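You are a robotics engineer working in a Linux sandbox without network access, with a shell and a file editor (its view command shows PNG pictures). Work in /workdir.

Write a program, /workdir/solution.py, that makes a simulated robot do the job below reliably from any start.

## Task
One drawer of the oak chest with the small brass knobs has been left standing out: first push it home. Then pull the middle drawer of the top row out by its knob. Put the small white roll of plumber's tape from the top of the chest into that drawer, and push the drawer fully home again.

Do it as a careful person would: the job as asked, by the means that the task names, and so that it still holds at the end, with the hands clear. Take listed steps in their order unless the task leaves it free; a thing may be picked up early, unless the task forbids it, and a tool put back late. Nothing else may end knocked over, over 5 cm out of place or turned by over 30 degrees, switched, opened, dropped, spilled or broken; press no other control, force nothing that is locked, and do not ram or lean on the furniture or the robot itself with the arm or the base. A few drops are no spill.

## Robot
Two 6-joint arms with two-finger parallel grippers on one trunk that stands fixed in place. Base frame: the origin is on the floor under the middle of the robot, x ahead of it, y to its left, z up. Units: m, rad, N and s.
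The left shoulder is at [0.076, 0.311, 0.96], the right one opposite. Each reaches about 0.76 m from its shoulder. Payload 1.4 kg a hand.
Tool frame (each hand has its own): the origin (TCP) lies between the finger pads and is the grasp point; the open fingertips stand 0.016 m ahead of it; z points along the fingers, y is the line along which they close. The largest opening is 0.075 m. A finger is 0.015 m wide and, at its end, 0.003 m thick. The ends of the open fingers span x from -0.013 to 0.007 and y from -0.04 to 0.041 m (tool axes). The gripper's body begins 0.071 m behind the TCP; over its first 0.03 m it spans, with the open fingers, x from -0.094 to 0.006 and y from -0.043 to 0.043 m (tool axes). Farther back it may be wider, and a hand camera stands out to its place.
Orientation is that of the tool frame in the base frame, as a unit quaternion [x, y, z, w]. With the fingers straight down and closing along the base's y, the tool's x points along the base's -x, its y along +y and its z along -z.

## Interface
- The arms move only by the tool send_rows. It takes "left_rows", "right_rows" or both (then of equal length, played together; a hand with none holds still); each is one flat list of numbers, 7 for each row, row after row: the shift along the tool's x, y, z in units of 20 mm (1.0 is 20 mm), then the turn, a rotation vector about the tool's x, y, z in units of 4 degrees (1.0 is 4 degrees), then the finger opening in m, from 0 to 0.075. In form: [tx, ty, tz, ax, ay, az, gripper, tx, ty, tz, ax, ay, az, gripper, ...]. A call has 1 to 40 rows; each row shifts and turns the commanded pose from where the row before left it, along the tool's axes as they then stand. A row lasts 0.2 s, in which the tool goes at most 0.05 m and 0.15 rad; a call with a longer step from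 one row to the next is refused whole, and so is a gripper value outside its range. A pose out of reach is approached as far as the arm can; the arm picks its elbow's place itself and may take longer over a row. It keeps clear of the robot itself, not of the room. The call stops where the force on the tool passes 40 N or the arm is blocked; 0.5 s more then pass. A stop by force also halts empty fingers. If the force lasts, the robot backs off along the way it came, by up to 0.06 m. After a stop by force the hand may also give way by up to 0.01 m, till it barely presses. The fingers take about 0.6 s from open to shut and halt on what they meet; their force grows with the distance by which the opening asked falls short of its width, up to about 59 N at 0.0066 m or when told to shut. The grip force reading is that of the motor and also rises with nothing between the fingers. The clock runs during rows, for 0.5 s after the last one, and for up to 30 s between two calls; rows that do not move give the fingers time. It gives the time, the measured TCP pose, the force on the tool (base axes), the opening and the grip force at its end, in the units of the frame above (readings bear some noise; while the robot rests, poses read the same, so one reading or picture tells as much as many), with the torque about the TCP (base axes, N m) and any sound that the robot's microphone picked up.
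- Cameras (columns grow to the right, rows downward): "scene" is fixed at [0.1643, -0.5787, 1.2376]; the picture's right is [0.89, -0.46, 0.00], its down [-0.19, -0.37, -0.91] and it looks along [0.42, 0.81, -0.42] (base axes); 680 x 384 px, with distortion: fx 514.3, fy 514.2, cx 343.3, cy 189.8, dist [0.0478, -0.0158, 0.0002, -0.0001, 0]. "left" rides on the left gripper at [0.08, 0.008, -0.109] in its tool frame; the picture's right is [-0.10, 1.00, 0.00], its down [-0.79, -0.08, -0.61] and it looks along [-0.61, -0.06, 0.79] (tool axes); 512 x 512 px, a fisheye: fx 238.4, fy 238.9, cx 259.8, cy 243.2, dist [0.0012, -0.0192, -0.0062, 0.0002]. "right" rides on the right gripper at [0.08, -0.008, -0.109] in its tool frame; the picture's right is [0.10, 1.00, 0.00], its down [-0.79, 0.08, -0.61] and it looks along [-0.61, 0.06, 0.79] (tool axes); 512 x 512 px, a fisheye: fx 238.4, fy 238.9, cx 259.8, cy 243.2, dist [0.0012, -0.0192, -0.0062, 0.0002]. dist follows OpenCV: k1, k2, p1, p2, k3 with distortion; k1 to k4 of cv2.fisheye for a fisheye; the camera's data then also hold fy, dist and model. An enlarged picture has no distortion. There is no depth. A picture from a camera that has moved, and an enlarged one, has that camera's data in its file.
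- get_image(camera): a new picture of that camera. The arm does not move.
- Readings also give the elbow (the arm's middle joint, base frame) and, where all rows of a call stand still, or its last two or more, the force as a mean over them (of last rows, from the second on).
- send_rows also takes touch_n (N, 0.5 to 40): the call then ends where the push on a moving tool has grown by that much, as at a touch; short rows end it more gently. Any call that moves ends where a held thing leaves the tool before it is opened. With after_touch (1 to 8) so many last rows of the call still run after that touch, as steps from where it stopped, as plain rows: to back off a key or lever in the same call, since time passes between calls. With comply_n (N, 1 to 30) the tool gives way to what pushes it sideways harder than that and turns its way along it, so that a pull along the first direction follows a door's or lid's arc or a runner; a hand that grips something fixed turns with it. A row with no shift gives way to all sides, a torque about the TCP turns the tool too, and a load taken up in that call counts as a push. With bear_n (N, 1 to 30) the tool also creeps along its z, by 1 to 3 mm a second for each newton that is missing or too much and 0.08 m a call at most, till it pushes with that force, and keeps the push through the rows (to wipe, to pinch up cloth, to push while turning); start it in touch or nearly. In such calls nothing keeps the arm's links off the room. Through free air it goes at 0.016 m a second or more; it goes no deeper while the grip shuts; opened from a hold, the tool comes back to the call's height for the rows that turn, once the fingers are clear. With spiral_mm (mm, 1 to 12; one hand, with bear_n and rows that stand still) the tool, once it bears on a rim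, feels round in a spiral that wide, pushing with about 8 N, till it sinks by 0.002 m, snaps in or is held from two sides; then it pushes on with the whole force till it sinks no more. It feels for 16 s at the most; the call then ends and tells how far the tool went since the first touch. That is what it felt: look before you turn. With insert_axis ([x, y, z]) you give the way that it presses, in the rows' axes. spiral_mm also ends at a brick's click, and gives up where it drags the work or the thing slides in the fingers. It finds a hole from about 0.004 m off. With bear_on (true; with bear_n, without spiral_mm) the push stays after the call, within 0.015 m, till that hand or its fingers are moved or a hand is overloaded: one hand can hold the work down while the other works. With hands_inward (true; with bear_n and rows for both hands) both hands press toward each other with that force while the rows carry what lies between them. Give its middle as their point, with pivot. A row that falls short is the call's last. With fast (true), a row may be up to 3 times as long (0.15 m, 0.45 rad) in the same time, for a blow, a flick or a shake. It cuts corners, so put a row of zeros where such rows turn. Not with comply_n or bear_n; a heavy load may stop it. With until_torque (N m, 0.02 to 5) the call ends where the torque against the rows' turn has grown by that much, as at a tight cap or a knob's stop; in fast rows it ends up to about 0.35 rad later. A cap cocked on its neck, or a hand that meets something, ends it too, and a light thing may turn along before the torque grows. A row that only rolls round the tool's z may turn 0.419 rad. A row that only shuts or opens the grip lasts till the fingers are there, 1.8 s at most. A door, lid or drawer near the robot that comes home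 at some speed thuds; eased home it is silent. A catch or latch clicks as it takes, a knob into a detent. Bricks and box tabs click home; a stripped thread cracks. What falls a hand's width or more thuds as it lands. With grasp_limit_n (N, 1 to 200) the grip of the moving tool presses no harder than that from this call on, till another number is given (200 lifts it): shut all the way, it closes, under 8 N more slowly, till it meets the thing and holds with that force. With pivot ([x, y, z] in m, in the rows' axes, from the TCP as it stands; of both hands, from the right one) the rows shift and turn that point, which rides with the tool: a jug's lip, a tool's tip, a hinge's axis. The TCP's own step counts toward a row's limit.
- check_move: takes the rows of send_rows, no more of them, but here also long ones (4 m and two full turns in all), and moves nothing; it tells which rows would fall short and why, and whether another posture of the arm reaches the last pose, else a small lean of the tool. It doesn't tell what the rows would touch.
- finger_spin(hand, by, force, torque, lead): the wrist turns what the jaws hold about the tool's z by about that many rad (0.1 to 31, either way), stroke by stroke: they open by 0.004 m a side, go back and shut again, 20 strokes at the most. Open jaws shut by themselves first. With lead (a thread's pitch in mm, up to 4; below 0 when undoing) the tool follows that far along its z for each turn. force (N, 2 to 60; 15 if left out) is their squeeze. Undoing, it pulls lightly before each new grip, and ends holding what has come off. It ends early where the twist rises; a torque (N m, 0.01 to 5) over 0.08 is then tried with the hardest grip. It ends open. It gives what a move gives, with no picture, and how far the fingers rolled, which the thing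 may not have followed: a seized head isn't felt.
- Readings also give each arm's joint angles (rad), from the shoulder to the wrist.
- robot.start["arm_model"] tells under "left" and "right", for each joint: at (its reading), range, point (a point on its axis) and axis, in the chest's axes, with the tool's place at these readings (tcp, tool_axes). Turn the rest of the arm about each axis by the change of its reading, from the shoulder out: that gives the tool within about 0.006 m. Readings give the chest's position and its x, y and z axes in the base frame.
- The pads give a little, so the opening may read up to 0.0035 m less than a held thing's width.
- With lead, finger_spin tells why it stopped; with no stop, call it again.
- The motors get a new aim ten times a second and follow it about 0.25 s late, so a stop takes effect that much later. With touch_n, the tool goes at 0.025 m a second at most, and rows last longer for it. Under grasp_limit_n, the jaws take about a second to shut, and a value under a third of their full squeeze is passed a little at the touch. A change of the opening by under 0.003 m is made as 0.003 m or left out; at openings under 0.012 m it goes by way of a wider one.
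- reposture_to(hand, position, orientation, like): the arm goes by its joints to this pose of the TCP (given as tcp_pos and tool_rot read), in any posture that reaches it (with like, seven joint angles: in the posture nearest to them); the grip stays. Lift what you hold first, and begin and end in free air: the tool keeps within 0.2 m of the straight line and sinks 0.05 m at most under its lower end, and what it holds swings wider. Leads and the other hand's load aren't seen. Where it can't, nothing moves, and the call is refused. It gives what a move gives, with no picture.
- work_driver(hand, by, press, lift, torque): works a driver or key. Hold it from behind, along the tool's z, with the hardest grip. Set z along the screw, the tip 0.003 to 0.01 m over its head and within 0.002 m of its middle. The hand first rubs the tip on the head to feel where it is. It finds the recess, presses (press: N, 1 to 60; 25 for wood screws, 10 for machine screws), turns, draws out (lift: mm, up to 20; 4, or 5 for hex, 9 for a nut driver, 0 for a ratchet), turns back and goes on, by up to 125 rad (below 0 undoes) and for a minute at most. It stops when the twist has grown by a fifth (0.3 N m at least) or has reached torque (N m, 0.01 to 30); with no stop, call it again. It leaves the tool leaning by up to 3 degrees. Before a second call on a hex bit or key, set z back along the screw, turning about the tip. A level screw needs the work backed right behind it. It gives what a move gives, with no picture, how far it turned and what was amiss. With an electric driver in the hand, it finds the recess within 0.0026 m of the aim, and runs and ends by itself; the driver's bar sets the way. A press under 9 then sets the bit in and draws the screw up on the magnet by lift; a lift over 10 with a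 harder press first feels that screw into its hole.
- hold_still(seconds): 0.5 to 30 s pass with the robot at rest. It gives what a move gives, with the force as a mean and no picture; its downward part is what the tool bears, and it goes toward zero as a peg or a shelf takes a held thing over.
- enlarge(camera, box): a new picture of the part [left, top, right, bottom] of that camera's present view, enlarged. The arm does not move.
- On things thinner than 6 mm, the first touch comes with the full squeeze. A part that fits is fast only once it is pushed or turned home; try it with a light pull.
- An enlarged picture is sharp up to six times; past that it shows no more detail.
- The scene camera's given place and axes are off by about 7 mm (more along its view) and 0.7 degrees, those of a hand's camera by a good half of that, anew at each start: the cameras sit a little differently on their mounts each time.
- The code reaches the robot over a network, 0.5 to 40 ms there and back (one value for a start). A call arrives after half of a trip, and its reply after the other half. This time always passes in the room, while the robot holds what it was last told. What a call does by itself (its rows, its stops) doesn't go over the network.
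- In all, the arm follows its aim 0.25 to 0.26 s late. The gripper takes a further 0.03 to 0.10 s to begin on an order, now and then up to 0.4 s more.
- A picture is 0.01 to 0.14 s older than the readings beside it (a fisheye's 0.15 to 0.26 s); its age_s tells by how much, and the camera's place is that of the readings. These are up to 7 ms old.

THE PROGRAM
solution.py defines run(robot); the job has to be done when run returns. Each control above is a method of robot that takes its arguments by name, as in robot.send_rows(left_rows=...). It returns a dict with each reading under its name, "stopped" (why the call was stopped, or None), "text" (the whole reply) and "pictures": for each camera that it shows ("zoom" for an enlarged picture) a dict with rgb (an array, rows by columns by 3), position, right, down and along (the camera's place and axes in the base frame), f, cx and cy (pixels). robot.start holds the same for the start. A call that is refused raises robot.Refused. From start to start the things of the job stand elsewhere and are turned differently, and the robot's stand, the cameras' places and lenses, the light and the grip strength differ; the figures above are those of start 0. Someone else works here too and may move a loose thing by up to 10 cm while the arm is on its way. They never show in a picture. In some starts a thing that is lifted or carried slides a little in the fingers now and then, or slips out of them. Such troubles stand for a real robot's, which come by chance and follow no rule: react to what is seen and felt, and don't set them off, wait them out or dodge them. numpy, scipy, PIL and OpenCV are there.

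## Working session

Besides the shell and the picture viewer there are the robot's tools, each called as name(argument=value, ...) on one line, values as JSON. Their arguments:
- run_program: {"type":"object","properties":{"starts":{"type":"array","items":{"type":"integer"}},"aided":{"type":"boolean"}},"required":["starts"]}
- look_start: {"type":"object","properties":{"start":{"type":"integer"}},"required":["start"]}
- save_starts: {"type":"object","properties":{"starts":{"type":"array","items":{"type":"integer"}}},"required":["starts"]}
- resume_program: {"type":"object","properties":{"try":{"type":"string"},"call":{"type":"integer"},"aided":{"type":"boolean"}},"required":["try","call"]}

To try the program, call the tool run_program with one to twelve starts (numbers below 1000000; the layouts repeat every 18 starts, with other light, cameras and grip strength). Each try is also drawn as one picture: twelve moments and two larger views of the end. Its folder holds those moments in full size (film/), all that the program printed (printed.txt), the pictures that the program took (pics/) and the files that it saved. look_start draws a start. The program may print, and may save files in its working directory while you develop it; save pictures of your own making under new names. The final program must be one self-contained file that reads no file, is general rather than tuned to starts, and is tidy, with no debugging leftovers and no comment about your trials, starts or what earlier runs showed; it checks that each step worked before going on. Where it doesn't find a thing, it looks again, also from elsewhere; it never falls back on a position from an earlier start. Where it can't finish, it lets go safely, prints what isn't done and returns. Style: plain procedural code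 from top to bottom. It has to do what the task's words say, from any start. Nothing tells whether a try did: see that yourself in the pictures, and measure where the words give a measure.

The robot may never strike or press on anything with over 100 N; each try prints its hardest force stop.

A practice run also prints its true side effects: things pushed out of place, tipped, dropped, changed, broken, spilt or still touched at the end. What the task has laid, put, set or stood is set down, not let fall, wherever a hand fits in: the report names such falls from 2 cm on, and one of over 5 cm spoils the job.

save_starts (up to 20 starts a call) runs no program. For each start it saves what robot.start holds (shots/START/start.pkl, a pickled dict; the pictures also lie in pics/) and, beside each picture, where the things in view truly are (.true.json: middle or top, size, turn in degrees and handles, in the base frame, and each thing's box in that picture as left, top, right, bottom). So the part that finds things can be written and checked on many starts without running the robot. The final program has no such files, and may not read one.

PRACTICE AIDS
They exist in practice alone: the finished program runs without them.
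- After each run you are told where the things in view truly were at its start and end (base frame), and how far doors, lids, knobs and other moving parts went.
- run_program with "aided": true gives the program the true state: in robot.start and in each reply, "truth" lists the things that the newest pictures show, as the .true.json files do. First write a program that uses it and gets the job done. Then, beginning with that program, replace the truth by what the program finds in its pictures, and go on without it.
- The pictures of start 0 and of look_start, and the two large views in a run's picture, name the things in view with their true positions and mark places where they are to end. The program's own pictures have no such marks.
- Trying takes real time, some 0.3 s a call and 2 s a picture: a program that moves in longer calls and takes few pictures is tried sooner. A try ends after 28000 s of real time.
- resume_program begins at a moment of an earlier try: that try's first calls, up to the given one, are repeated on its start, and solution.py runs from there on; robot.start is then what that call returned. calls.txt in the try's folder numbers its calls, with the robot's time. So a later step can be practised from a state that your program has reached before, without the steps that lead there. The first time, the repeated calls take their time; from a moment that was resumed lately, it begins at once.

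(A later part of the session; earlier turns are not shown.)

```bash
cd /workdir && sed -n 420,880p solution.py
```

```text
        values = robust_fit(misfit, lambda v: v / [0.02, 0.02, 0.02, 0.1, 0.1, 0.001, 0.001], 7, 0.1 * reach + 0.1)
        score = np.sum(np.abs(misfit(values)) < 0.6) / len(outline)
        tape = nudged(tape, values)
    return tape[:3, 3], score


# ---------------------------------------------------------------- the arm's model

def grid(*ranges):
    return [values.ravel() for values in np.meshgrid(*ranges, indexing="ij")]


def attitudes(heading, tilt, roll=0.0, lean=0.0):
    """Tool axes (degrees): fingers down, rolled, tilted forward, leant sideways, turned to a heading."""
    angles = np.column_stack(np.broadcast_arrays(heading, lean, -np.asarray(tilt), -np.asarray(roll)))
    return Rotation.from_euler("ZXY", angles[:, :3], degrees=True).as_matrix() \
        @ Rotation.from_euler("z", angles[:, 3:], degrees=True).as_matrix() @ FINGERS_DOWN


def poses(axes, places, tool_point=(0, 0, 0)):
    """Tool poses with these axes that bring a point of the tool to these places."""
    result = np.tile(np.eye(4), (len(axes), 1, 1))
    result[:, :3, :3], result[:, :3, 3] = axes, places - axes @ np.asarray(tool_point, float)
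    return result


def line(start, end, step=0.01, turn_step=0.05):
    """Evenly spaced poses from one pose to another, without the first."""
    shift, vector = end[:3, 3] - start[:3, 3], turn_vector(start[:3, :3].T @ end[:3, :3])
    count = max(1, int(np.ceil(max(np.linalg.norm(shift) / step, np.linalg.norm(vector) / turn_step) - 1e-6)))
    parts = np.arange(1, count + 1)[:, None] / count
    return poses(start[:3, :3] @ Rotation.from_rotvec(parts * vector).as_matrix(), start[:3, 3] + parts * shift)


def chain(*balls):
    """Balls (x, y, z, radius) strung closely enough to stand for a bar through the given ones."""
    result = [np.array(balls[:1], float)]
    for a, b in zip(np.array(balls[:-1]), np.array(balls[1:])):
        count = int(np.ceil(np.linalg.norm((b - a)[:3]) / max(0.013, min(a[3], b[3]))))
        result.append(np.linspace(a, b, count + 1)[1:])
    return np.vstack(result)


def hand_balls(hand, opening):
    side = 0.008 if hand == "left" else -0.008
    balls = [chain([-0.044, 0, -0.1, 0.03], [-0.044, 0, -0.18, 0.03]),
             chain([-0.01, 0, -0.123, 0.005], [0.068, side, -0.121, 0.005]), [[0.085, side, -0.118, 0.016]]]
    for sign in (1, -1):
        edge = [(-0.086, -0.062, 0.009), (-0.05, -0.04, 0.006), (-0.025, -0.008, 0.003), (-0.006, 0.014, 0.002),
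                (0.005, 0.014, 0.002), (0.002, -0.015, 0.005), (-0.003, -0.052, 0.011), (-0.003, -0.065, 0.011)]
        balls.append(chain(*[[x, sign * (opening / 2 + radius), z, radius] for x, z, radius in edge]))
        balls.append(np.linspace([-0.003, sign * 0.034, -0.079, 0.011], [-0.085, sign * 0.034, -0.079, 0.011], 5))
    return np.vstack(balls + [[[-0.003, 0, -0.077, 0.011], [-0.085, 0, -0.08, 0.012]]])


def circle(count):
    angles = np.linspace(0, 2 * np.pi, count, endpoint=False)
    return np.column_stack([np.cos(angles), np.sin(angles), 0 * angles])


def tape_balls(tape):
    if tape is None:
        return np.empty((0, 4))
    return np.column_stack([carry(tape, HOLE_RADIUS * circle(8)), [0.008] * 8])


def arm_posture(hand, tools):
    """For tool poses in the base frame: the joints' least distance from their ends (rad), their places and axes."""
    axes, base = tools[:, :3, :3], ARM_BASE[hand]
    wrist = tools[:, :3, 3] + axes @ WRIST_IN_TOOL
    outward = unit((wrist - base) * [1, 1, 0])
    across = np.cross(Z, outward)
    swing = np.sum(axes[:, :, 2] * across, 1)
    link = unit(axes[:, :, 2] - swing[:, None] * across)
    hinge = np.cross(across, link)
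    roll = np.arccos(np.clip(np.sum(hinge * axes[:, :, 0], 1), -1, 1))
    shoulder, joint = base + SHOULDER_OFFSET * outward, wrist - WRIST_LINK * link
    ahead, above = np.sum((joint - shoulder) * outward, 1), joint[:, 2] - base[2]
    cosine = (ahead ** 2 + above ** 2 - UPPER_ARM ** 2 - FOREARM ** 2) / (2 * UPPER_ARM * FOREARM)
    bend = np.arccos(np.clip(cosine, -1, 1))
    lift = np.arctan2(ahead, above) - np.arctan2(FOREARM * np.sin(bend), UPPER_ARM + FOREARM * np.cos(bend))
    pitch = np.pi - np.arctan2(np.sum(link * outward, 1), -link[:, 2]) - lift - bend - FOREARM_BEND
    slack = np.min([np.where(cosine < 1, 0.5 * (bend - 0.2), 0.9 - cosine), 2.8 - bend, 2.05 - lift, 1.2 + lift,
                    1.535 - np.abs(pitch), 1.25 - np.abs(np.arcsin(np.clip(swing, -1, 1))), 2.055 - roll,
                    1.7 - np.abs(np.arctan2(outward[:, 1], outward[:, 0])),
                    5 * (np.sum((wrist - base) * outward, 1) - 0.1)], axis=0)
    elbow = shoulder + UPPER_ARM * (np.sin(lift)[:, None] * outward + np.cos(lift)[:, None] * Z)
    return slack, np.stack(np.broadcast_arrays(base, shoulder, elbow, joint, wrist, wrist), 1), \
        np.stack(np.broadcast_arrays(Z, across, across, across, hinge, axes[:, :, 2]), 1)


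def arm_balls(places, axes):
    _, shoulder, elbow, joint, wrist, _ = places.transpose(1, 0, 2)
    return np.concatenate([np.linspace(shoulder, elbow, 7)[2:-1], np.linspace(elbow, joint, 7),
                           [(joint + wrist) / 2, wrist - 0.06 * axes[:, 4]]]).transpose(1, 0, 2)


def box_gaps(points, boxes):
    gaps = np.full(points.shape[:-1], np.inf)
    for low, high in boxes:
        x, y, z = (np.maximum(low[k] - points[..., k], points[..., k] - high[k]) for k in range(3))
        outside = np.sqrt(np.maximum(x, 0) ** 2 + np.maximum(y, 0) ** 2 + np.maximum(z, 0) ** 2)
        gaps = np.minimum(gaps, outside + np.minimum(np.maximum(np.maximum(x, y), z), 0))
    return gaps


def read_tool(job, hand):
    reading = job["reading"]
    return pose(Rotation.from_quat(reading[hand + "_tool_rot"]).as_matrix(), reading[hand + "_tcp_pos"])


def tool_now(job, hand):
    """Where the tool truly is in the chest's frame, as far as the last look tells."""
    return np.linalg.inv(job["chest"]) @ read_tool(job, hand) @ job[hand]["error"]


def as_read(job, hand, tools):
    """The readings that go with these true poses of the tool."""
    return job["chest"] @ tools @ np.linalg.inv(job[hand]["error"])


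def other(hand):
    return HANDS[1 - HANDS.index(hand)]


def with_out(job, drawer, out):
    return dict(job, out=np.where(np.arange(len(DRAWERS)) == drawer, out, job["out"]))


def chest_boxes(job):
    boxes = [FURNITURE]
    for drawer, out in enumerate(job["out"]):
        if drawer < 6 or out > 0.01:
            boxes.append(DRAWER_FRONT + DRAWER_AT[drawer] - out * X)
        if out > 0.01:
            boxes.append(DRAWER_BODY + DRAWER_AT[drawer] - out * X)
    return np.concatenate(boxes)


def rest_pose(hand):
    side = np.sign(ARM_BASE[hand][1])
    return poses(attitudes([30 * side], 15), ARM_BASE[hand] + [0.22, 0.13 * side, 0.07])[0]


def robot_boxes(job, hand):
    """The stand, and a box each round the other hand and its arm, which will have made room if it is at work now."""
    tool = rest_pose(other(hand)) if job["busy"] == other(hand) else read_tool(job, other(hand))
    parts = carry(tool, hand_balls(other(hand), OPEN)[:, :3]), arm_balls(*arm_posture(other(hand), tool[None])[1:])[0]
    return np.concatenate([STAND, [[points.min(0) - 0.035, points.max(0) + 0.035] for points in parts]])


def clearance(job, hand, tools, opening, touching=False):
    """For tool poses in the chest's frame: the least gap to anything (m) and the joints' slack (rad).

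    With touching, the fingers' ends may come right up to things."""
    reads = as_read(job, hand, tools)
    slack, places, axes = arm_posture(hand, reads)
    gaps, valid = np.full(len(tools), -1.0), slack > -0.1
    arm, balls = arm_balls(places[valid], axes[valid]), np.vstack([hand_balls(hand, opening), tape_balls(job[hand]["load"])])
    radii = np.r_[balls[:, 3] - touching * 0.02 * np.clip((balls[:, 2] + 0.035) / 0.05, 0, 1), [0.036] * arm.shape[1]]
    by_chest, by_base = (balls[:, :3] @ frames[valid, :3, :3].transpose(0, 2, 1) + frames[valid, None, :3, 3]
                         for frames in (tools, reads))
    near = np.minimum(box_gaps(np.hstack([by_chest, local(job["chest"], arm)]), chest_boxes(job)),
                      box_gaps(np.hstack([by_base, arm]), robot_boxes(job, hand)))
    to_shoulder = box_gaps(by_base, [ARM_BASE[hand] + [-Z, 0.08 * Z]]) - SHOULDER_RADIUS - balls[:, 3]
    gaps[valid] = np.hstack([near - radii, to_shoulder]).min(1, initial=1.0)
    return gaps, slack


def ease(hand, stages, opening, touching=True):
    """How well each of many moves goes, up to about 1; under 0 it does not go.

    A stage is a state of the job, with the tool's pose in that state for each of the moves."""
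    gaps, slack = np.ones((2, len(stages[0][1])))
    for job, tools in stages:
        going = (gaps > 0) & (slack > 0)
        more_gaps, more_slack = clearance(job, hand, tools[going], opening, touching)
        gaps[going], slack[going] = np.minimum(gaps[going], more_gaps), np.minimum(slack[going], more_slack)
    room, play = np.minimum((gaps - 0.002) / 0.018, 1), np.minimum((slack - 0.02) / 0.15, 1)
    return np.minimum(room, play) * (0.8 + 0.2 * np.clip(np.maximum(room, play), 0, 1))


def pose_distance(first, second):
    """All distances between two sets of poses; a turn counts by the arc of a point 0.12 m out."""
    cosine = (np.einsum("aij,bij->ab", first[:, :3, :3], second[:, :3, :3]) - 1) / 2
    return np.hypot(np.linalg.norm(first[:, None, :3, 3] - second[:, :3, 3], axis=2),
                    0.12 * np.arccos(np.clip(cosine, -1, 1)))


def over_chest(job, hand, tools):
    """Whether the hand's load, if any, is low over the chest's top or the open drawer."""
    if job[hand]["load"] is None:
        return True
    x, y, z = (tools @ job[hand]["load"])[:, :3, 3].T
    return (z < TOP_Z + 2 * HOVER) & ((x > TOP_FRONT + 0.01) | ((np.abs(y) < 0.065) & (x > 0.06 - job["out"][MIDDLE])))


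def find_route(job, hand, goal, opening, berth):
    """Poses to go through to the goal, well clear of everything except near the route's two ends."""
    ends = np.array([tool_now(job, hand), goal])
    end_gaps, end_slack = clearance(job, hand, ends, opening)

    def free(tools):
        gaps, slack = clearance(job, hand, tools, opening)
        away = pose_distance(tools, ends)
        return (gaps > (end_gaps - 0.003 + 0.12 * away).min(1, initial=margin)) \
            & (slack > (end_slack - 0.02 + 0.2 * away).min(1, initial=2 * margin)) \
            & (over_chest(job, hand, tools) | (away.min(1) < 0.025))

    random = np.random.default_rng(0)
    straight = np.concatenate([ends, ends, line(*ends, 0.05, 0.3)])
    for margin in np.linspace(berth, 0.02, 3):
        scatter = random.normal(size=(800, 6)) * random.uniform(0.1, 1, (800, 1)) * np.repeat([0.12, 0.45], 3)
        nodes = np.array([nudged(straight[k % len(straight)], values) for k, values in enumerate(scatter)])
        nodes = np.concatenate([ends, nodes[free(nodes)][:100]])
        costs, cleared = pose_distance(nodes, nodes) + 0.04, set()
        for _ in range(600):
            lengths, before = dijkstra(costs, indices=0, return_predecessors=True)
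            if np.isinf(lengths[1]):
                break
            route = [1]
            while route[0] != 0:
                route.insert(0, before[route[0]])
            for a, b in zip(route[:-1], route[1:]):
                if (a, b) not in cleared and not free(line(nodes[a], nodes[b])).all():
                    costs[a, b] = costs[b, a] = np.inf
                    break
                cleared.add((a, b))
            else:
                return nodes[route[1:]]
    raise RuntimeError(f"the {hand} arm has no clear way")


# ---------------------------------------------------------------- knowing where the hands are

def joint_slopes(hand, tool):
    """How a tool shifts and turns with each joint."""
    _, places, axes = (values[0] for values in arm_posture(hand, tool[None]))
    return np.vstack([np.cross(axes, tool[:3, 3] - places).T, axes.T])


def reading_error(hand, tool):
    """The usual shift and turn of a tool from its reading, and how they vary with each of the arm's unknown offsets.

    The joints' offsets shift a tool least where it points down in front of its shoulder."""
    joints = joint_slopes(hand, tool)
    made_up = np.diag([1, 1, 1, 0, 0, 0]) @ joint_slopes(hand, pose(FINGERS_DOWN, ARM_BASE[hand] + 0.35 * X))
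    base_turns = np.vstack([np.cross(np.eye(3), tool[:3, 3] - ARM_BASE[hand]).T, np.eye(3)])
    usual = base_turns @ ARM_LEAN - joints @ (JOINT_SAG * joints[2])
    return usual, np.hstack([(joints - made_up) * JOINT_OFFSET, 0.004 * base_turns, 0.003 * np.eye(6, 3),
                             0.005 * np.eye(6, 3, -3) @ tool[:3, :3]])


def register(job):
    """Fits the chest's place and the arms' offsets to all looks so far; those from near the present pose count most."""
    unknowns = {"left": np.s_[3:18], "right": np.s_[18:33]}
    for _ in range(2):
        slopes, misses = [np.diag([1e-3] * 3 + [1] * 30)], [np.zeros(33)]
        for hand, read, camera in job["looks"]:
            truly, slope = job["chest"] @ camera @ np.linalg.inv(job[hand]["mount"]), np.zeros((6, 33))
            slope[:3, :3], slope[5, 2] = -np.column_stack([X, Y, np.cross(Z, (truly - job["chest"])[:3, 3])]), -1
            usual, slope[:, unknowns[hand]] = reading_error(hand, read)
            away = pose_distance(read[None], read_tool(job, hand)[None]).item()
            spread = min(0.0004 + 0.02 * away, 0.0012) * np.repeat([1, 3], 3)
            slopes.append(slope / spread[:, None])
            misses.append(pose_miss(truly, read, spread) - usual / spread)
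        values = np.linalg.lstsq(np.vstack(slopes), np.concatenate(misses), rcond=None)[0]
        job["chest"] = nudged(job["chest"], np.r_[values[:2], 0, 0, 0, values[2]])
    for hand in HANDS:
        read = read_tool(job, hand)
        usual, slope = reading_error(hand, read)
        job[hand]["error"] = np.linalg.inv(read) @ nudged(read, usual + slope @ values[unknowns[hand]])


def wide_guesses(job, hand, directions, out):
    """A few unlike poses of a hand's camera that pair spots with labels well, out of all that the wrist's offsets allow."""
    read, camera_on_read = read_tool(job, hand), job[hand]["error"] @ job[hand]["mount"]
    errors = np.column_stack(grid(*[np.linspace(-3.6, 3.6, 13)] * 3)) @ reading_error(hand, read)[1][:, 3:6].T
    cameras = np.linalg.inv(job["chest"]) @ [nudged(read, error) for error in errors] @ camera_on_read
    scores = np.array([match_spots(directions, camera, out, 0.05)[2] for camera in cameras])
    for _ in range(5):
        camera = cameras[scores.argmax()]
        scores[pose_distance(cameras, camera[None])[:, 0] < 0.01] = -1
        yield camera


def place_camera(job, hand, picture, loose=None):
    """The pose of a hand's camera in the chest's frame; the labels that it shows correct the hand's place.

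    A pose far from the expected one needs several labels more to speak for it."""
    expected, directions = tool_now(job, hand) @ job[hand]["mount"], rays(picture, white_spots(picture))
    out = job["out"] if loose is None else with_out(job, loose, -10.0)["out"]
    near, far = np.repeat([0.003, 0.01], 3), np.repeat([0.02, 0.08], 3)
    trials = [(fit_spots(directions, guess, out, expected, far), far, 2.5)
              for guess in wide_guesses(job, hand, directions, out)]
    if job[hand]["placed"]:
        trials += [(expected, near, 0), (fit_spots(directions, expected, out, expected, near), near, 0)]
    best, most = expected, 0.0
    for guess, spread, doubt in trials:
        camera, _ = fit_labels(picture, guess, out, expected, spread)
        support = label_support(picture, camera, out)
        score = support[support > 0.6].sum() - doubt
        if score > most and np.linalg.norm((camera - expected)[:3, 3]) < 0.06:
            best, most = camera, score
    if most > 0.85:
        job["looks"].append((hand, read_tool(job, hand), best))
        register(job)
    return best


def check_mount(job, hand, picture):
    """Takes the camera's pose on the hand from the picture that shows the open fingers most clearly."""
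    if job[hand]["mount_score"] < 0.85 and width(job, hand) > OPEN - 0.005:
        mount, score = find_mount(picture, read_tool(job, hand), width(job, hand))
        if score > job[hand]["mount_score"]:
            job[hand].update(mount=mount, mount_score=score)


def take_picture(job, hand):
    picture = prepare(job["robot"].get_image(camera=hand)["pictures"][hand])
    check_mount(job, hand, picture)
    return picture


def look(job, hand, loose=None):
    picture = take_picture(job, hand)
    return picture, place_camera(job, hand, picture, loose)


# ---------------------------------------------------------------- moving

def send(job, hand, rows, **options):
    """Plays rows and lets the arm come to rest. Tells whether they all ran."""
    rows = [[*row, job[hand]["opening"]] for row in [*rows, [0] * 6, [0] * 6]]
    for first in range(0, len(rows), 40):
        flat = [float(value) for row in rows[first:first + 40] for value in row]
        job["reading"] = job["robot"].send_rows(**{hand + "_rows": flat}, **options)
        register(job)
        if job["reading"]["stopped"]:
            return False
    return True


def width(job, hand):
    return job["reading"][hand + "_gripper_width"]


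def set_fingers(job, hand, opening, force=200):
    job[hand]["opening"] = opening
    send(job, hand, [[0] * 6] * 3, grasp_limit_n=force)


def add_lead(job, hand, tool, change):
    """Adds a small change of the tool's pose to the joints' lead, as far as their friction holds them."""
    reach = np.linalg.norm((carry(tool, WRIST_IN_TOOL) - ARM_BASE[hand])[:2])
    most = FRICTION_LAG + reach * FRICTION_LAG_BY_REACH
    turns = np.linalg.lstsq(joint_slopes(hand, tool), change, rcond=1e-3)[0]
    job[hand]["lead"] = np.clip(job[hand]["lead"] + turns, -most, most)
    return nudged(tool, joint_slopes(hand, tool) @ job[hand]["lead"])


def move(job, hand, goals, speed):
    """Goes straight from pose to pose. Each joint's aim leads it by as much as its friction holds it back."""
    here, rows = read_tool(job, hand), []
    aim = add_lead(job, hand, here, np.zeros(6))
    for goal in goals:
        for tool in line(here, as_read(job, hand, goal), 0.2 * speed, min(1.5 * speed, 0.11)):
            for next_aim in line(aim, add_lead(job, hand, tool, pose_miss(tool, here, 0.1)), 0.04, 0.14):
                step = np.linalg.inv(aim) @ next_aim
                rows.append([*step[:3, 3] / 0.02, *np.degrees(turn_vector(step[:3, :3])) / 4])
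                aim = next_aim
            here = tool
    done = send(job, hand, rows)
    add_lead(job, hand, here, pose_miss(here, read_tool(job, hand), 1))
    job[hand]["strain"] = job[hand]["strain"] + done * pose_miss(goals[-1], tool_now(job, hand), 1)
    return done


def relax(job, hand):
    """Takes back what the moves have fallen short by since the strain was last set to zero."""
    move(job, hand, [nudged(tool_now(job, hand), -0.9 * job[hand]["strain"])], 0.04)


def miss(job, hand, goal):
    return pose_distance(tool_now(job, hand)[None], goal[None]).item()


def settle(job, hand, goal, speed=0.05, within=0.002):
    """Goes straight to a pose and makes up for what the soft joints leave undone, unless something is in the way."""
    for count in range(4):
        before = tool_now(job, hand)
        if miss(job, hand, goal) < within or not move(job, hand, [goal], speed):
            break
        if count and miss(job, hand, goal) > max(0.005, 4 * miss(job, hand, before)):
            break


def travel(job, hand, goal, speed=0.15):
    """Goes to a pose in free air, round whatever is in the way; each time it is held up, by a wider berth."""
    for berth in (0.03, 0.045, 0.06):
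        move(job, hand, find_route(job, hand, goal, width(job, hand), berth), speed)
        if miss(job, hand, goal) < 0.03:
            return settle(job, hand, goal, within=0.005)
    raise RuntimeError(f"the {hand} arm is held up")


def park(job, hand):
    """Brings an idle hand back in front of its shoulder."""
    rest = np.linalg.inv(job["chest"]) @ rest_pose(hand) @ job[hand]["error"]
    if miss(job, hand, rest) > 0.1:
        travel(job, hand, rest)


def standoff(job, hand, tool, opening, distance):
    """A pose in free air from which a straight move leads to this pose at a drawer."""
    rise, side = np.radians(grid(np.arange(0, 106, 15), [0, -30, 30]))
    ways = np.column_stack([-np.cos(rise) * np.cos(side), np.sin(side), np.sin(rise) * np.cos(side)])
    merit = -0.002 * (rise + np.abs(side))
    for part in (0.25, 0.5, 0.75, 1):
        gaps, slack = clearance(job, hand, np.array([shifted(tool, part * distance * way) for way in ways]), opening)
        merit += np.minimum(np.minimum(gaps, 0.3 * slack), 0.03)
    return shifted(tool, distance * ways[merit.argmax()])


def new_views(job, hand, target, loose=None):
    """Pictures of a place from several sides, each with its camera's pose."""
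    heading, tilt, distance = grid(np.arange(-80, 81, 10), np.arange(0, 61, 5), np.arange(0.2, 0.43, 0.03))
    axes = attitudes(heading, tilt)
    tools = poses(axes, target - distance[:, None] * (axes @ [-0.3, 0, 0.95]), job[hand]["mount"][:3, 3])
    untried = tools[:, 2, 3] > TOP_Z + 0.05
    for wanted_heading, wanted_tilt in ((0, 30), (30, 20), (-30, 10)):
        gaps, slack = clearance(job, hand, tools, OPEN)
        free = np.flatnonzero(untried & (gaps > 0.045) & (slack > 0.1))
        if len(free):
            cost = np.abs(heading - wanted_heading) + 2 * np.abs(tilt - wanted_tilt) + 300 * np.abs(distance - 0.32)
            tool = tools[free[cost[free].argmin()]]
            untried &= pose_distance(tools, tool[None])[:, 0] > 0.05
            travel(job, hand, tool)
            yield look(job, hand, loose)


def views(job, hand, target, loose=None):
    """Pictures of a place: from where the hand is, then from other sides."""
    yield look(job, hand, loose)
    yield from new_views(job, hand, target, loose)


def use(job, hand):
    """Gives one hand the room in front of the chest. On taking over, it finds its own place there by the labels."""
    if job["busy"] == hand:
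        return
    park(job, other(hand))
    job["busy"] = hand
    for picture, camera in new_views(job, hand, BEFORE_LABELS):
        if np.sum(label_support(picture, camera, job["out"]) > 0.6) >= 4:
            job[hand]["placed"] = True
            return
    raise RuntimeError(f"the {hand} hand's camera does not show the drawers")
```

```bash
cd /workdir && sed -n 880,1280p solution.py
```

```text
# ---------------------------------------------------------------- finding the chest

def survey(job):
    """Finds the chest in the hands' pictures, and turns the hands to look again if it does not show."""
    pictures = {hand: prepare(job["reading"]["pictures"][hand]) for hand in HANDS}
    for hand in HANDS:
        job[hand]["mount"], job[hand]["mount_score"] = find_mount(pictures[hand], read_tool(job, hand), width(job, hand))
    for degrees in (0, 25, -50, 25):
        for hand in HANDS:
            if degrees:
                send(job, hand, [[0, 0, 0, 0, 0, degrees / 40]] * 10)
                pictures[hand] = take_picture(job, hand)
            camera, _ = find_chest(pictures[hand])
            if camera is not None:
                job["looks"].append((hand, read_tool(job, hand), camera))
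                chest = camera_pose(pictures[hand]) @ np.linalg.inv(camera)
                job["chest"] = pose(turn(turn_vector(chest[:3, :3]) * Z), chest[:3, 3] * [1, 1, 0])
        if job["looks"]:
            return register(job)
    raise RuntimeError("the chest is not to be seen")


def find_open_drawer(job):
    """The drawer whose label stands out from the others."""
    hand = min(HANDS, key=lambda name: np.linalg.norm(local(job["chest"], ARM_BASE[name])))
    for hand in (hand, other(hand)):
        use(job, hand)
        for picture, camera in views(job, hand, BEFORE_LABELS):
            missing = np.flatnonzero(label_support(picture, camera, job["out"]) < 0.4)
            finds = [(*find_standing_out(picture, camera, job["out"], drawer), drawer) for drawer in missing]
            out, support, drawer = max(finds, key=lambda find: find[1] * (find[0] > 0.02), default=(0, 0, None))
            if support > 0.75 and out > 0.02:
                job["out"][drawer] = out
                return drawer
    raise RuntimeError("no drawer is seen standing out")


def measure_drawer(job, hand, drawer):
    """Looks how far a drawer stands out."""
    for picture, camera in views(job, hand, label_middles(job["out"])[drawer], drawer):
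        out, support = find_standing_out(picture, camera, job["out"], drawer)
        if support > 0.6:
            job["out"][drawer] = out
            _, outs = fit_labels(picture, camera, job["out"], camera, np.repeat([0.002, 0.007], 3), drawer)
            job["out"][drawer] = max(outs[drawer], 0.0)
            return job["out"][drawer]
    raise RuntimeError("the drawer's label is not to be seen")


# ---------------------------------------------------------------- working the drawers

def best_hand(job, merits):
    """The hand and the move with the highest merit; the hand that is at work goes first when it is as good."""
    hand = max(HANDS, key=lambda name: merits[name].max() * (1.1 if name == job["busy"] else 1))
    return hand, merits[hand].argmax(), merits[hand].max()


def plan_push(job, drawer):
    """A hand, and its first and last pose for a push with shut fingers on the face beside the knob."""
    heading, first, last, side, height = grid(np.arange(-60, 61, 15), np.arange(20, 71, 10), np.arange(40, 71, 10),
                                              (-0.06, 0.06), (0.785, 0.805))
    stages = []
    for part in (0, 0.25, 0.5, 0.75, 1):
        out = (1 - part) * job["out"][drawer]
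        places = DRAWER_AT[drawer] + np.column_stack([0 * side - out, side, height])
        stages.append((with_out(job, drawer, out), poses(attitudes(heading, first + part * (last - first)), places, FINGER_FRONT)))
    liking = 1 - 0.002 * (np.abs(heading) + np.abs(last - first) + 0.5 * np.abs(last - 60)) - 3 * (height - 0.785)
    hand, best, merit = best_hand(job, {name: ease(name, stages, 0.0) * liking for name in HANDS})
    if merit <= 0:
        raise RuntimeError("the drawer is out of reach")
    return hand, stages[0][1][best], stages[-1][1][best]


def ease_home(job, hand, last, firmness):
    """Pushes on in slow, small steps till so many of them in a row have brought the fingers no farther."""
    stalls = 0
    for _ in range(12 + firmness):
        before = (tool_now(job, hand) - last)[0, 3]
        pushed = move(job, hand, [shifted(last, (before + 0.006) * X)], 0.005)
        after = (tool_now(job, hand) - last)[0, 3]
        stalls = stalls + 1 if after - before < 0.002 and after > -0.002 else 0
        if stalls == firmness or not pushed:
            break


def push_home(job, drawer):
    for firmness in (1, 2, 3, 5):
        hand, first, last = plan_push(job, drawer)
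        use(job, hand)
        job[hand]["opening"] = 0.0
        first, nearly = shifted(first, -0.008 * X), shifted(last, -0.008 * X)
        travel(job, hand, standoff(job, hand, first, 0.0, 0.04))
        look(job, hand, drawer)
        settle(job, hand, first, within=0.005)
        job[hand]["strain"] = np.zeros(6)
        for tool in line(first, nearly, 0.05, 0.3):
            move(job, hand, [tool], 0.04)
        move(job, hand, [nearly], 0.015)
        ease_home(job, hand, last, firmness)
        job["out"][drawer] = max((last - tool_now(job, hand))[0, 3], 0.0)
        relax(job, hand)
        settle(job, hand, standoff(job, hand, tool_now(job, hand), 0.0, 0.07), 0.1, within=0.01)
        if measure_drawer(job, hand, drawer) < 0.0015:
            return
    raise RuntimeError("the drawer does not go home")


def plan_pull(job):
    """A hand, its pose on the middle drawer's knob, and how far out it can bring the drawer.

    A hand with its back to the chest needs the least room, but takes only a knob that is well clear of the top."""
    heading, tilt, lean = grid(np.arange(-180, 180, 10), np.arange(-20, 81, 5), np.arange(-45, 46, 15))
    axes = attitudes(heading, tilt, lean=lean)
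    liking = 1 - 0.0004 * (0.2 * np.abs(heading) + np.abs(tilt - 60) + 0.5 * np.abs(lean)) - 0.15 * np.abs(axes[:, 0, 1])
    fit = (np.abs(axes[:, 0, 1]) < 0.35) & ((np.abs(heading) < 90) | (job["out"][MIDDLE] > 0.06))
    axes, liking = axes[fit], liking[fit]
    places = KNOB - np.outer(0.012 * np.abs(axes[:, 0, 1]), X)
    outs = np.linspace(job["out"][MIDDLE], WIDE_OPEN, 24)
    merits, farthest = {}, {}
    for hand in HANDS:
        least, merits[hand], farthest[hand] = np.ones(len(axes)), np.zeros(len(axes)), np.zeros(len(axes))
        for out in outs:
            going = least > 0.2
            stage = with_out(job, MIDDLE, out), poses(axes[going], places[going] - out * X, FINGER_PAD)
            least[going] = np.minimum(least[going], ease(hand, [stage], KNOB_OPENING))
            merit = (least > 0.2) * (out * (0.93 + 0.07 * least) * liking) ** 5
            farthest[hand][merit > merits[hand]] = out
            merits[hand] = np.maximum(merit, merits[hand])
    hand, best, _ = best_hand(job, merits)
    return hand, poses(axes, places - outs[0] * X, FINGER_PAD)[best], farthest[hand][best]


def pull(job, hand, way):
    """Draws the gripped knob out, as far as it comes along, then takes the strain off it."""
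    start, drawn, job[hand]["strain"] = tool_now(job, hand), 0.0, np.zeros(6)
    for speed in (0.05, 0.02, 0.02, 0.02, 0.02):
        pulled = move(job, hand, [shifted(start, -(way + 0.003) * X)], speed)
        before, drawn = drawn, (start - tool_now(job, hand))[0, 3]
        if drawn > way or drawn < before + 0.0003 or not pulled:
            break
    job["out"][MIDDLE] += drawn
    relax(job, hand)


def pull_out(job):
    for _ in range(4):
        hand, grip, farthest = plan_pull(job)
        if farthest < job["out"][MIDDLE] + 0.025:
            break
        use(job, hand)
        job[hand]["opening"] = KNOB_OPENING
        travel(job, hand, standoff(job, hand, grip, KNOB_OPENING, 0.06))
        look(job, hand, MIDDLE)
        settle(job, hand, standoff(job, hand, grip, KNOB_OPENING, 0.03), within=0.004)
        settle(job, hand, grip)
        look(job, hand, MIDDLE)
        settle(job, hand, grip)
        set_fingers(job, hand, 0.0)
        if abs(width(job, hand) - KNOB_WIDTH) < 0.005:
            pull(job, hand, farthest - job["out"][MIDDLE])
        set_fingers(job, hand, KNOB_OPENING)
        settle(job, hand, standoff(job, hand, tool_now(job, hand), KNOB_OPENING, 0.06), within=0.01)
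        if measure_drawer(job, hand, MIDDLE) > WIDE_OPEN - 0.025:
            break
    if job["out"][MIDDLE] < 0.11:
        raise RuntimeError("the drawer does not come out far enough")


# ---------------------------------------------------------------- moving the tape

def look_closely(job, hand, picture, camera, place):
    """The tape's exact place from an enlarged part of the present view, or None if it is not about there."""
    column, row = project(picture, camera, place)
    half = picture["f"] * 3 * TAPE_RADIUS / np.linalg.norm(place - camera[:3, 3])
    height, breadth = picture["rgb"].shape[:2]
    box = np.clip([column - half, row - half, column + half, row + half], 0, [breadth - 1, height - 1] * 2)
    close = prepare(job["robot"].enlarge(camera=hand, box=[int(edge) for edge in box])["pictures"]["zoom"])
    camera = camera @ np.linalg.inv(camera_pose(picture)) @ camera_pose(close)
    place, _ = search_tape(close, camera, place - [0.03, 0.03, 0], place + 0.03)
    place, score = fit_tape(close, camera, place)
    return place if score > 0.5 else None


def find_tape(job, put_in):
    """The place of the tape's foot, on the chest's top or on the open drawer's floor; None if no view shows it."""
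    patches = [([TOP_FRONT, -TOP_HALF_WIDTH, TOP_Z], [TOP_BACK, TOP_HALF_WIDTH]),
               ([0.04 - job["out"][MIDDLE], -0.075, FLOOR_Z], [0.05, 0.075])]
    targets = [np.array([0.12, 0, TOP_Z]), np.array([-0.05, 0, FLOOR_Z])]
    for hand, target in itertools.product((job["busy"], other(job["busy"])), targets[::-1] if put_in else targets):
        use(job, hand)
        job[hand]["opening"] = OPEN
        for picture, camera in views(job, hand, target, MIDDLE):
            for low, high in patches:
                place, score = search_tape(picture, camera, low, high)
                place = look_closely(job, hand, picture, camera, place) if score > 0.5 else None
                if place is not None:
                    return np.array([*place[:2], low[2]])
    return None


def grasps(job, places, tilts):
    """Tool poses round the tape's outside at these places, with their tilts and each hand's ease at them."""
    heading, tilt, index = grid(np.arange(-90, 91, 10), tilts, np.arange(len(places)))
    tools = poses(attitudes(heading, tilt), places[index] + 0.001 * Z, FINGER_CORNER)
    above = poses(tools[:, :3, :3], tools[:, :3, 3] + HOVER * Z)
    return tools, tilt, {hand: ease(hand, [(job, tools), (job, above)], OPEN) for hand in HANDS}


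def plan_release(job, hand, load):
    """The pose at which a hand with this load sets it on the drawer's floor, and its merit."""
    heading, tilt, lean = grid(np.arange(-130, 131, 10), np.arange(0, 51, 5), (-10, 0, 10))
    axes = attitudes(heading, tilt, lean=lean)
    slant = np.arccos(np.clip((axes @ load[:3, 2])[:, 2], -1, 1))
    index, depth, side = grid(np.flatnonzero(slant < 0.45), np.arange(0.09, 0.131, 0.008), np.linspace(-0.04, 0.04, 5))
    axes, slant = axes[index], slant[index]
    height = FLOOR_Z + TAPE_RADIUS * np.sin(slant) + TAPE_HEIGHT / 2 * np.cos(slant)
    places = np.column_stack([depth - job["out"][MIDDLE], side, height])
    loaded = dict(job, **{hand: dict(job[hand], load=load)})
    stages = [(loaded, poses(axes, places + rise * Z, load[:3, 3])) for rise in (0.008, 0.025, 0.05, 0.08, 0.12, 0.16)]
    merit = ease(hand, stages, TAPE_OPENING, touching=False) * (1 - slant)
    return stages[0][1][merit.argmax()], merit.max()


def held(tool, place):
    return np.linalg.inv(tool) @ pose(np.eye(3), place + TAPE_HEIGHT / 2 * Z)


def plan_grasp(job, place):
    """A hand that can both take the tape and set it into the drawer, with its pose; None if neither can."""
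    tools, tilt, merits = grasps(job, place[None], np.arange(10, 51, 2))
    for hand in HANDS:
        merits[hand] *= 1 - 0.02 * np.abs(tilt - 28) - 0.05 * np.abs(tools[:, 0, 1])
        if merits[hand].max() > 0:
            merits[hand] *= np.sqrt(max(plan_release(job, hand, held(tools[merits[hand].argmax()], place))[1], 0))
    hand, best, merit = best_hand(job, merits)
    return (hand, tools[best]) if merit > 0.1 else (None, None)


def plan_drag(job, place):
    """A hand, its pose with the fingertips in the tape's hole, and the shift that brings the tape within grasp.

    At the end of the arm's reach, the fingertips stop short and bear lightly on the tape's near rim."""
    goals = np.column_stack(grid(np.arange(0.05, 0.2, 0.015), np.arange(-0.15, 0.151, 0.025), TOP_Z))
    tools, tilt, merits = grasps(job, goals, (34, 40, 46, 50))
    shifts = (tools[:, :3] @ [*FINGER_CORNER, 1] - place) * [1, 1, 0]
    liking = 1 - 0.02 * (tilt - 34) - 2 * np.linalg.norm(shifts, axis=1)
    shift = shifts[best_hand(job, {hand: merit * np.maximum(liking, 0.01) for hand, merit in merits.items()})[1]]
    heading, tilt, roll, short = grid(np.arange(-70, 71, 10), np.arange(30, 73, 2), np.arange(-105, 106, 15),
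                                      (0, 0.01, 0.02))
    axes = attitudes(heading, tilt, roll)
    tips = place + np.outer(0.0015 + np.abs(axes[:, 2, :2]) @ [0.006, 0.003], Z) - short[:, None] * axes[:, :, 2]
    stages = [(job, poses(axes, tips + step, FINGERTIP)) for step in (0 * Z, HOVER * Z, shift)]
    liking = (1 - 0.01 * tilt) * (1 - 40 * short)
    hand, best, merit = best_hand(job, {name: ease(name, stages, 0.0) * liking for name in HANDS})
    if merit <= 0:
        raise RuntimeError("the tape is out of reach")
    return hand, shifted(stages[0][1][best], -0.4 * short[best] * Z), shift + 0.5 * HOLE_RADIUS * unit(shift)


def come_over(job, hand, tool, place):
    """Brings a hand to just above its pose at the tape. Gives the tape's exact place, or None if it has gone."""
    use(job, hand)
    job[hand]["opening"] = OPEN
    back = -unit(tool[:3, 2] * [1, 1, 0])
    travel(job, hand, shifted(tool, 0.06 * Z + 0.07 * back))
    seen = look_closely(job, hand, *look(job, hand, MIDDLE), place)
    if seen is not None:
        settle(job, hand, shifted(tool, seen - place + 0.03 * Z + 0.01 * back), within=0.003)
        seen = look_closely(job, hand, *look(job, hand, MIDDLE), seen)
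    return seen


def drag_nearer(job, place):
    """Slides the tape along the top by its hole. The arm sags less as it draws in, so the way slopes down."""
    hand, tool, shift = plan_drag(job, place)
    seen = come_over(job, hand, shifted(tool, 0.03 * Z), place)
    if seen is not None:
        tool = shifted(tool, seen - place)
        lower = shifted(tool, -(max(seen[2] - TOP_Z, 0) + 0.002) * Z)
        set_fingers(job, hand, 0.0)
        settle(job, hand, shifted(tool, 0.02 * Z))
        settle(job, hand, tool, 0.03)
        move(job, hand, [shifted(lower, 0.5 * shift), shifted(lower, shift)], 0.04)
        settle(job, hand, shifted(tool_now(job, hand), 0.06 * Z), within=0.01)


def holding(job, hand):
    return abs(width(job, hand) - 2 * TAPE_RADIUS) < 0.012


def take_tape(job, hand, tool, place):
    seen = come_over(job, hand, tool, place)
    if seen is None:
        return False
    tool = shifted(tool, seen - place)
    settle(job, hand, shifted(tool, 0.02 * Z), 0.03)
    settle(job, hand, tool, 0.03)
    set_fingers(job, hand, 0.0, TAPE_GRIP)
    if holding(job, hand):
        job[hand]["load"] = held(tool_now(job, hand), seen)
        settle(job, hand, shifted(tool, HOVER * Z), within=0.005)
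    if not holding(job, hand):
        let_go(job, hand, OPEN)
    return job[hand]["load"] is not None


def let_go(job, hand, opening):
    """Opens the fingers and lifts them straight up, to above the chest's top."""
    set_fingers(job, hand, opening)
    job[hand]["load"] = None
    tool = tool_now(job, hand)
    for step in line(tool, shifted(tool, max(TOP_Z + 0.06 - tool[2, 3], 0) * Z), 0.04):
        move(job, hand, [step], 0.06)


def set_down(job, hand, lowest):
    """Lowers the hand's load in small steps till it sinks no more, or is down to the lowest height."""
    tool = start = tool_now(job, hand)
    while holding(job, hand) and (tool @ job[hand]["load"])[2, 3] > lowest:
        before = tool[2, 3]
        move(job, hand, [shifted(start, (before - 0.01 - start[2, 3]) * Z)], 0.02)
        tool = tool_now(job, hand)
        if before - tool[2, 3] < 0.004:
            break


def set_into_drawer(job, hand):
    """Carries the tape low over the chest and lowers it to the drawer's floor. Tells whether it was held till there."""
    release, merit = plan_release(job, hand, job[hand]["load"])
    if merit <= 0:
        raise RuntimeError("the hand does not fit into the drawer")
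    above = shifted(release, (TOP_Z + HOVER - FLOOR_Z) * Z)
    travel(job, hand, above, 0.08)
    for tool in line(above, shifted(release, 0.008 * Z), 0.04):
        if holding(job, hand):
            settle(job, hand, tool, within=0.004)
    set_down(job, hand, FLOOR_Z - 0.005)
    kept = holding(job, hand)
    if kept and miss(job, hand, release) > 0.03:
        raise RuntimeError("something keeps the tape from the drawer's floor")
    let_go(job, hand, TAPE_OPENING)
    return kept


def put_tape_away(job):
    """Goes on till the tape is seen in the drawer, or was felt to rest on its floor and shows nowhere else."""
    put_in = False
    for _ in range(12):
        place = find_tape(job, put_in)
        if place is None and not put_in:
            raise RuntimeError("the tape is not to be seen")
        if place is None or place[2] == FLOOR_Z:
            if not put_in:
                print("The tape slipped into the drawer before it was set down.")
            return
        hand, tool = plan_grasp(job, place)
        if hand is None:
            drag_nearer(job, place)
        put_in = hand is not None and take_tape(job, hand, tool, place) and set_into_drawer(job, hand)
    raise RuntimeError("the tape does not get into the drawer")


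# ---------------------------------------------------------------- the job

def withdraw(job):
    """Sets down what a hand still holds, and takes the hand that is at work away from the chest."""
    hand = job["busy"]
    if hand is not None:
        if job[hand]["load"] is not None:
            set_down(job, hand, FLOOR_Z - 0.005)
            let_go(job, hand, TAPE_OPENING)
        elif job[hand]["opening"] < width(job, hand) - 0.005:
            set_fingers(job, hand, KNOB_OPENING)
        park(job, hand)


def run(robot):
    job = {"robot": robot, "reading": robot.start, "chest": np.eye(4), "out": np.zeros(len(DRAWERS)),
           "looks": [], "busy": None}
    for hand in HANDS:
        job[hand] = {"error": np.eye(4), "placed": False, "lead": np.zeros(6), "strain": np.zeros(6), "load": None,
                     "opening": OPEN}
    to_do = ["pushing the open drawer home", "pulling the middle drawer out", "putting the tape in",
             "pushing the middle drawer home"]
    try:
        survey(job)
        push_home(job, find_open_drawer(job))
        to_do.pop(0)
        pull_out(job)
        to_do.pop(0)
        put_tape_away(job)
        to_do.pop(0)
        push_home(job, MIDDLE)
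    except (RuntimeError, robot.Refused) as trouble:
        print(f"Stopped, as {trouble}. Not done: {', '.join(to_do)}.")
    try:
        withdraw(job)
    except (RuntimeError, robot.Refused) as trouble:
        print(f"The hand stays where it is, as {trouble}.")
```

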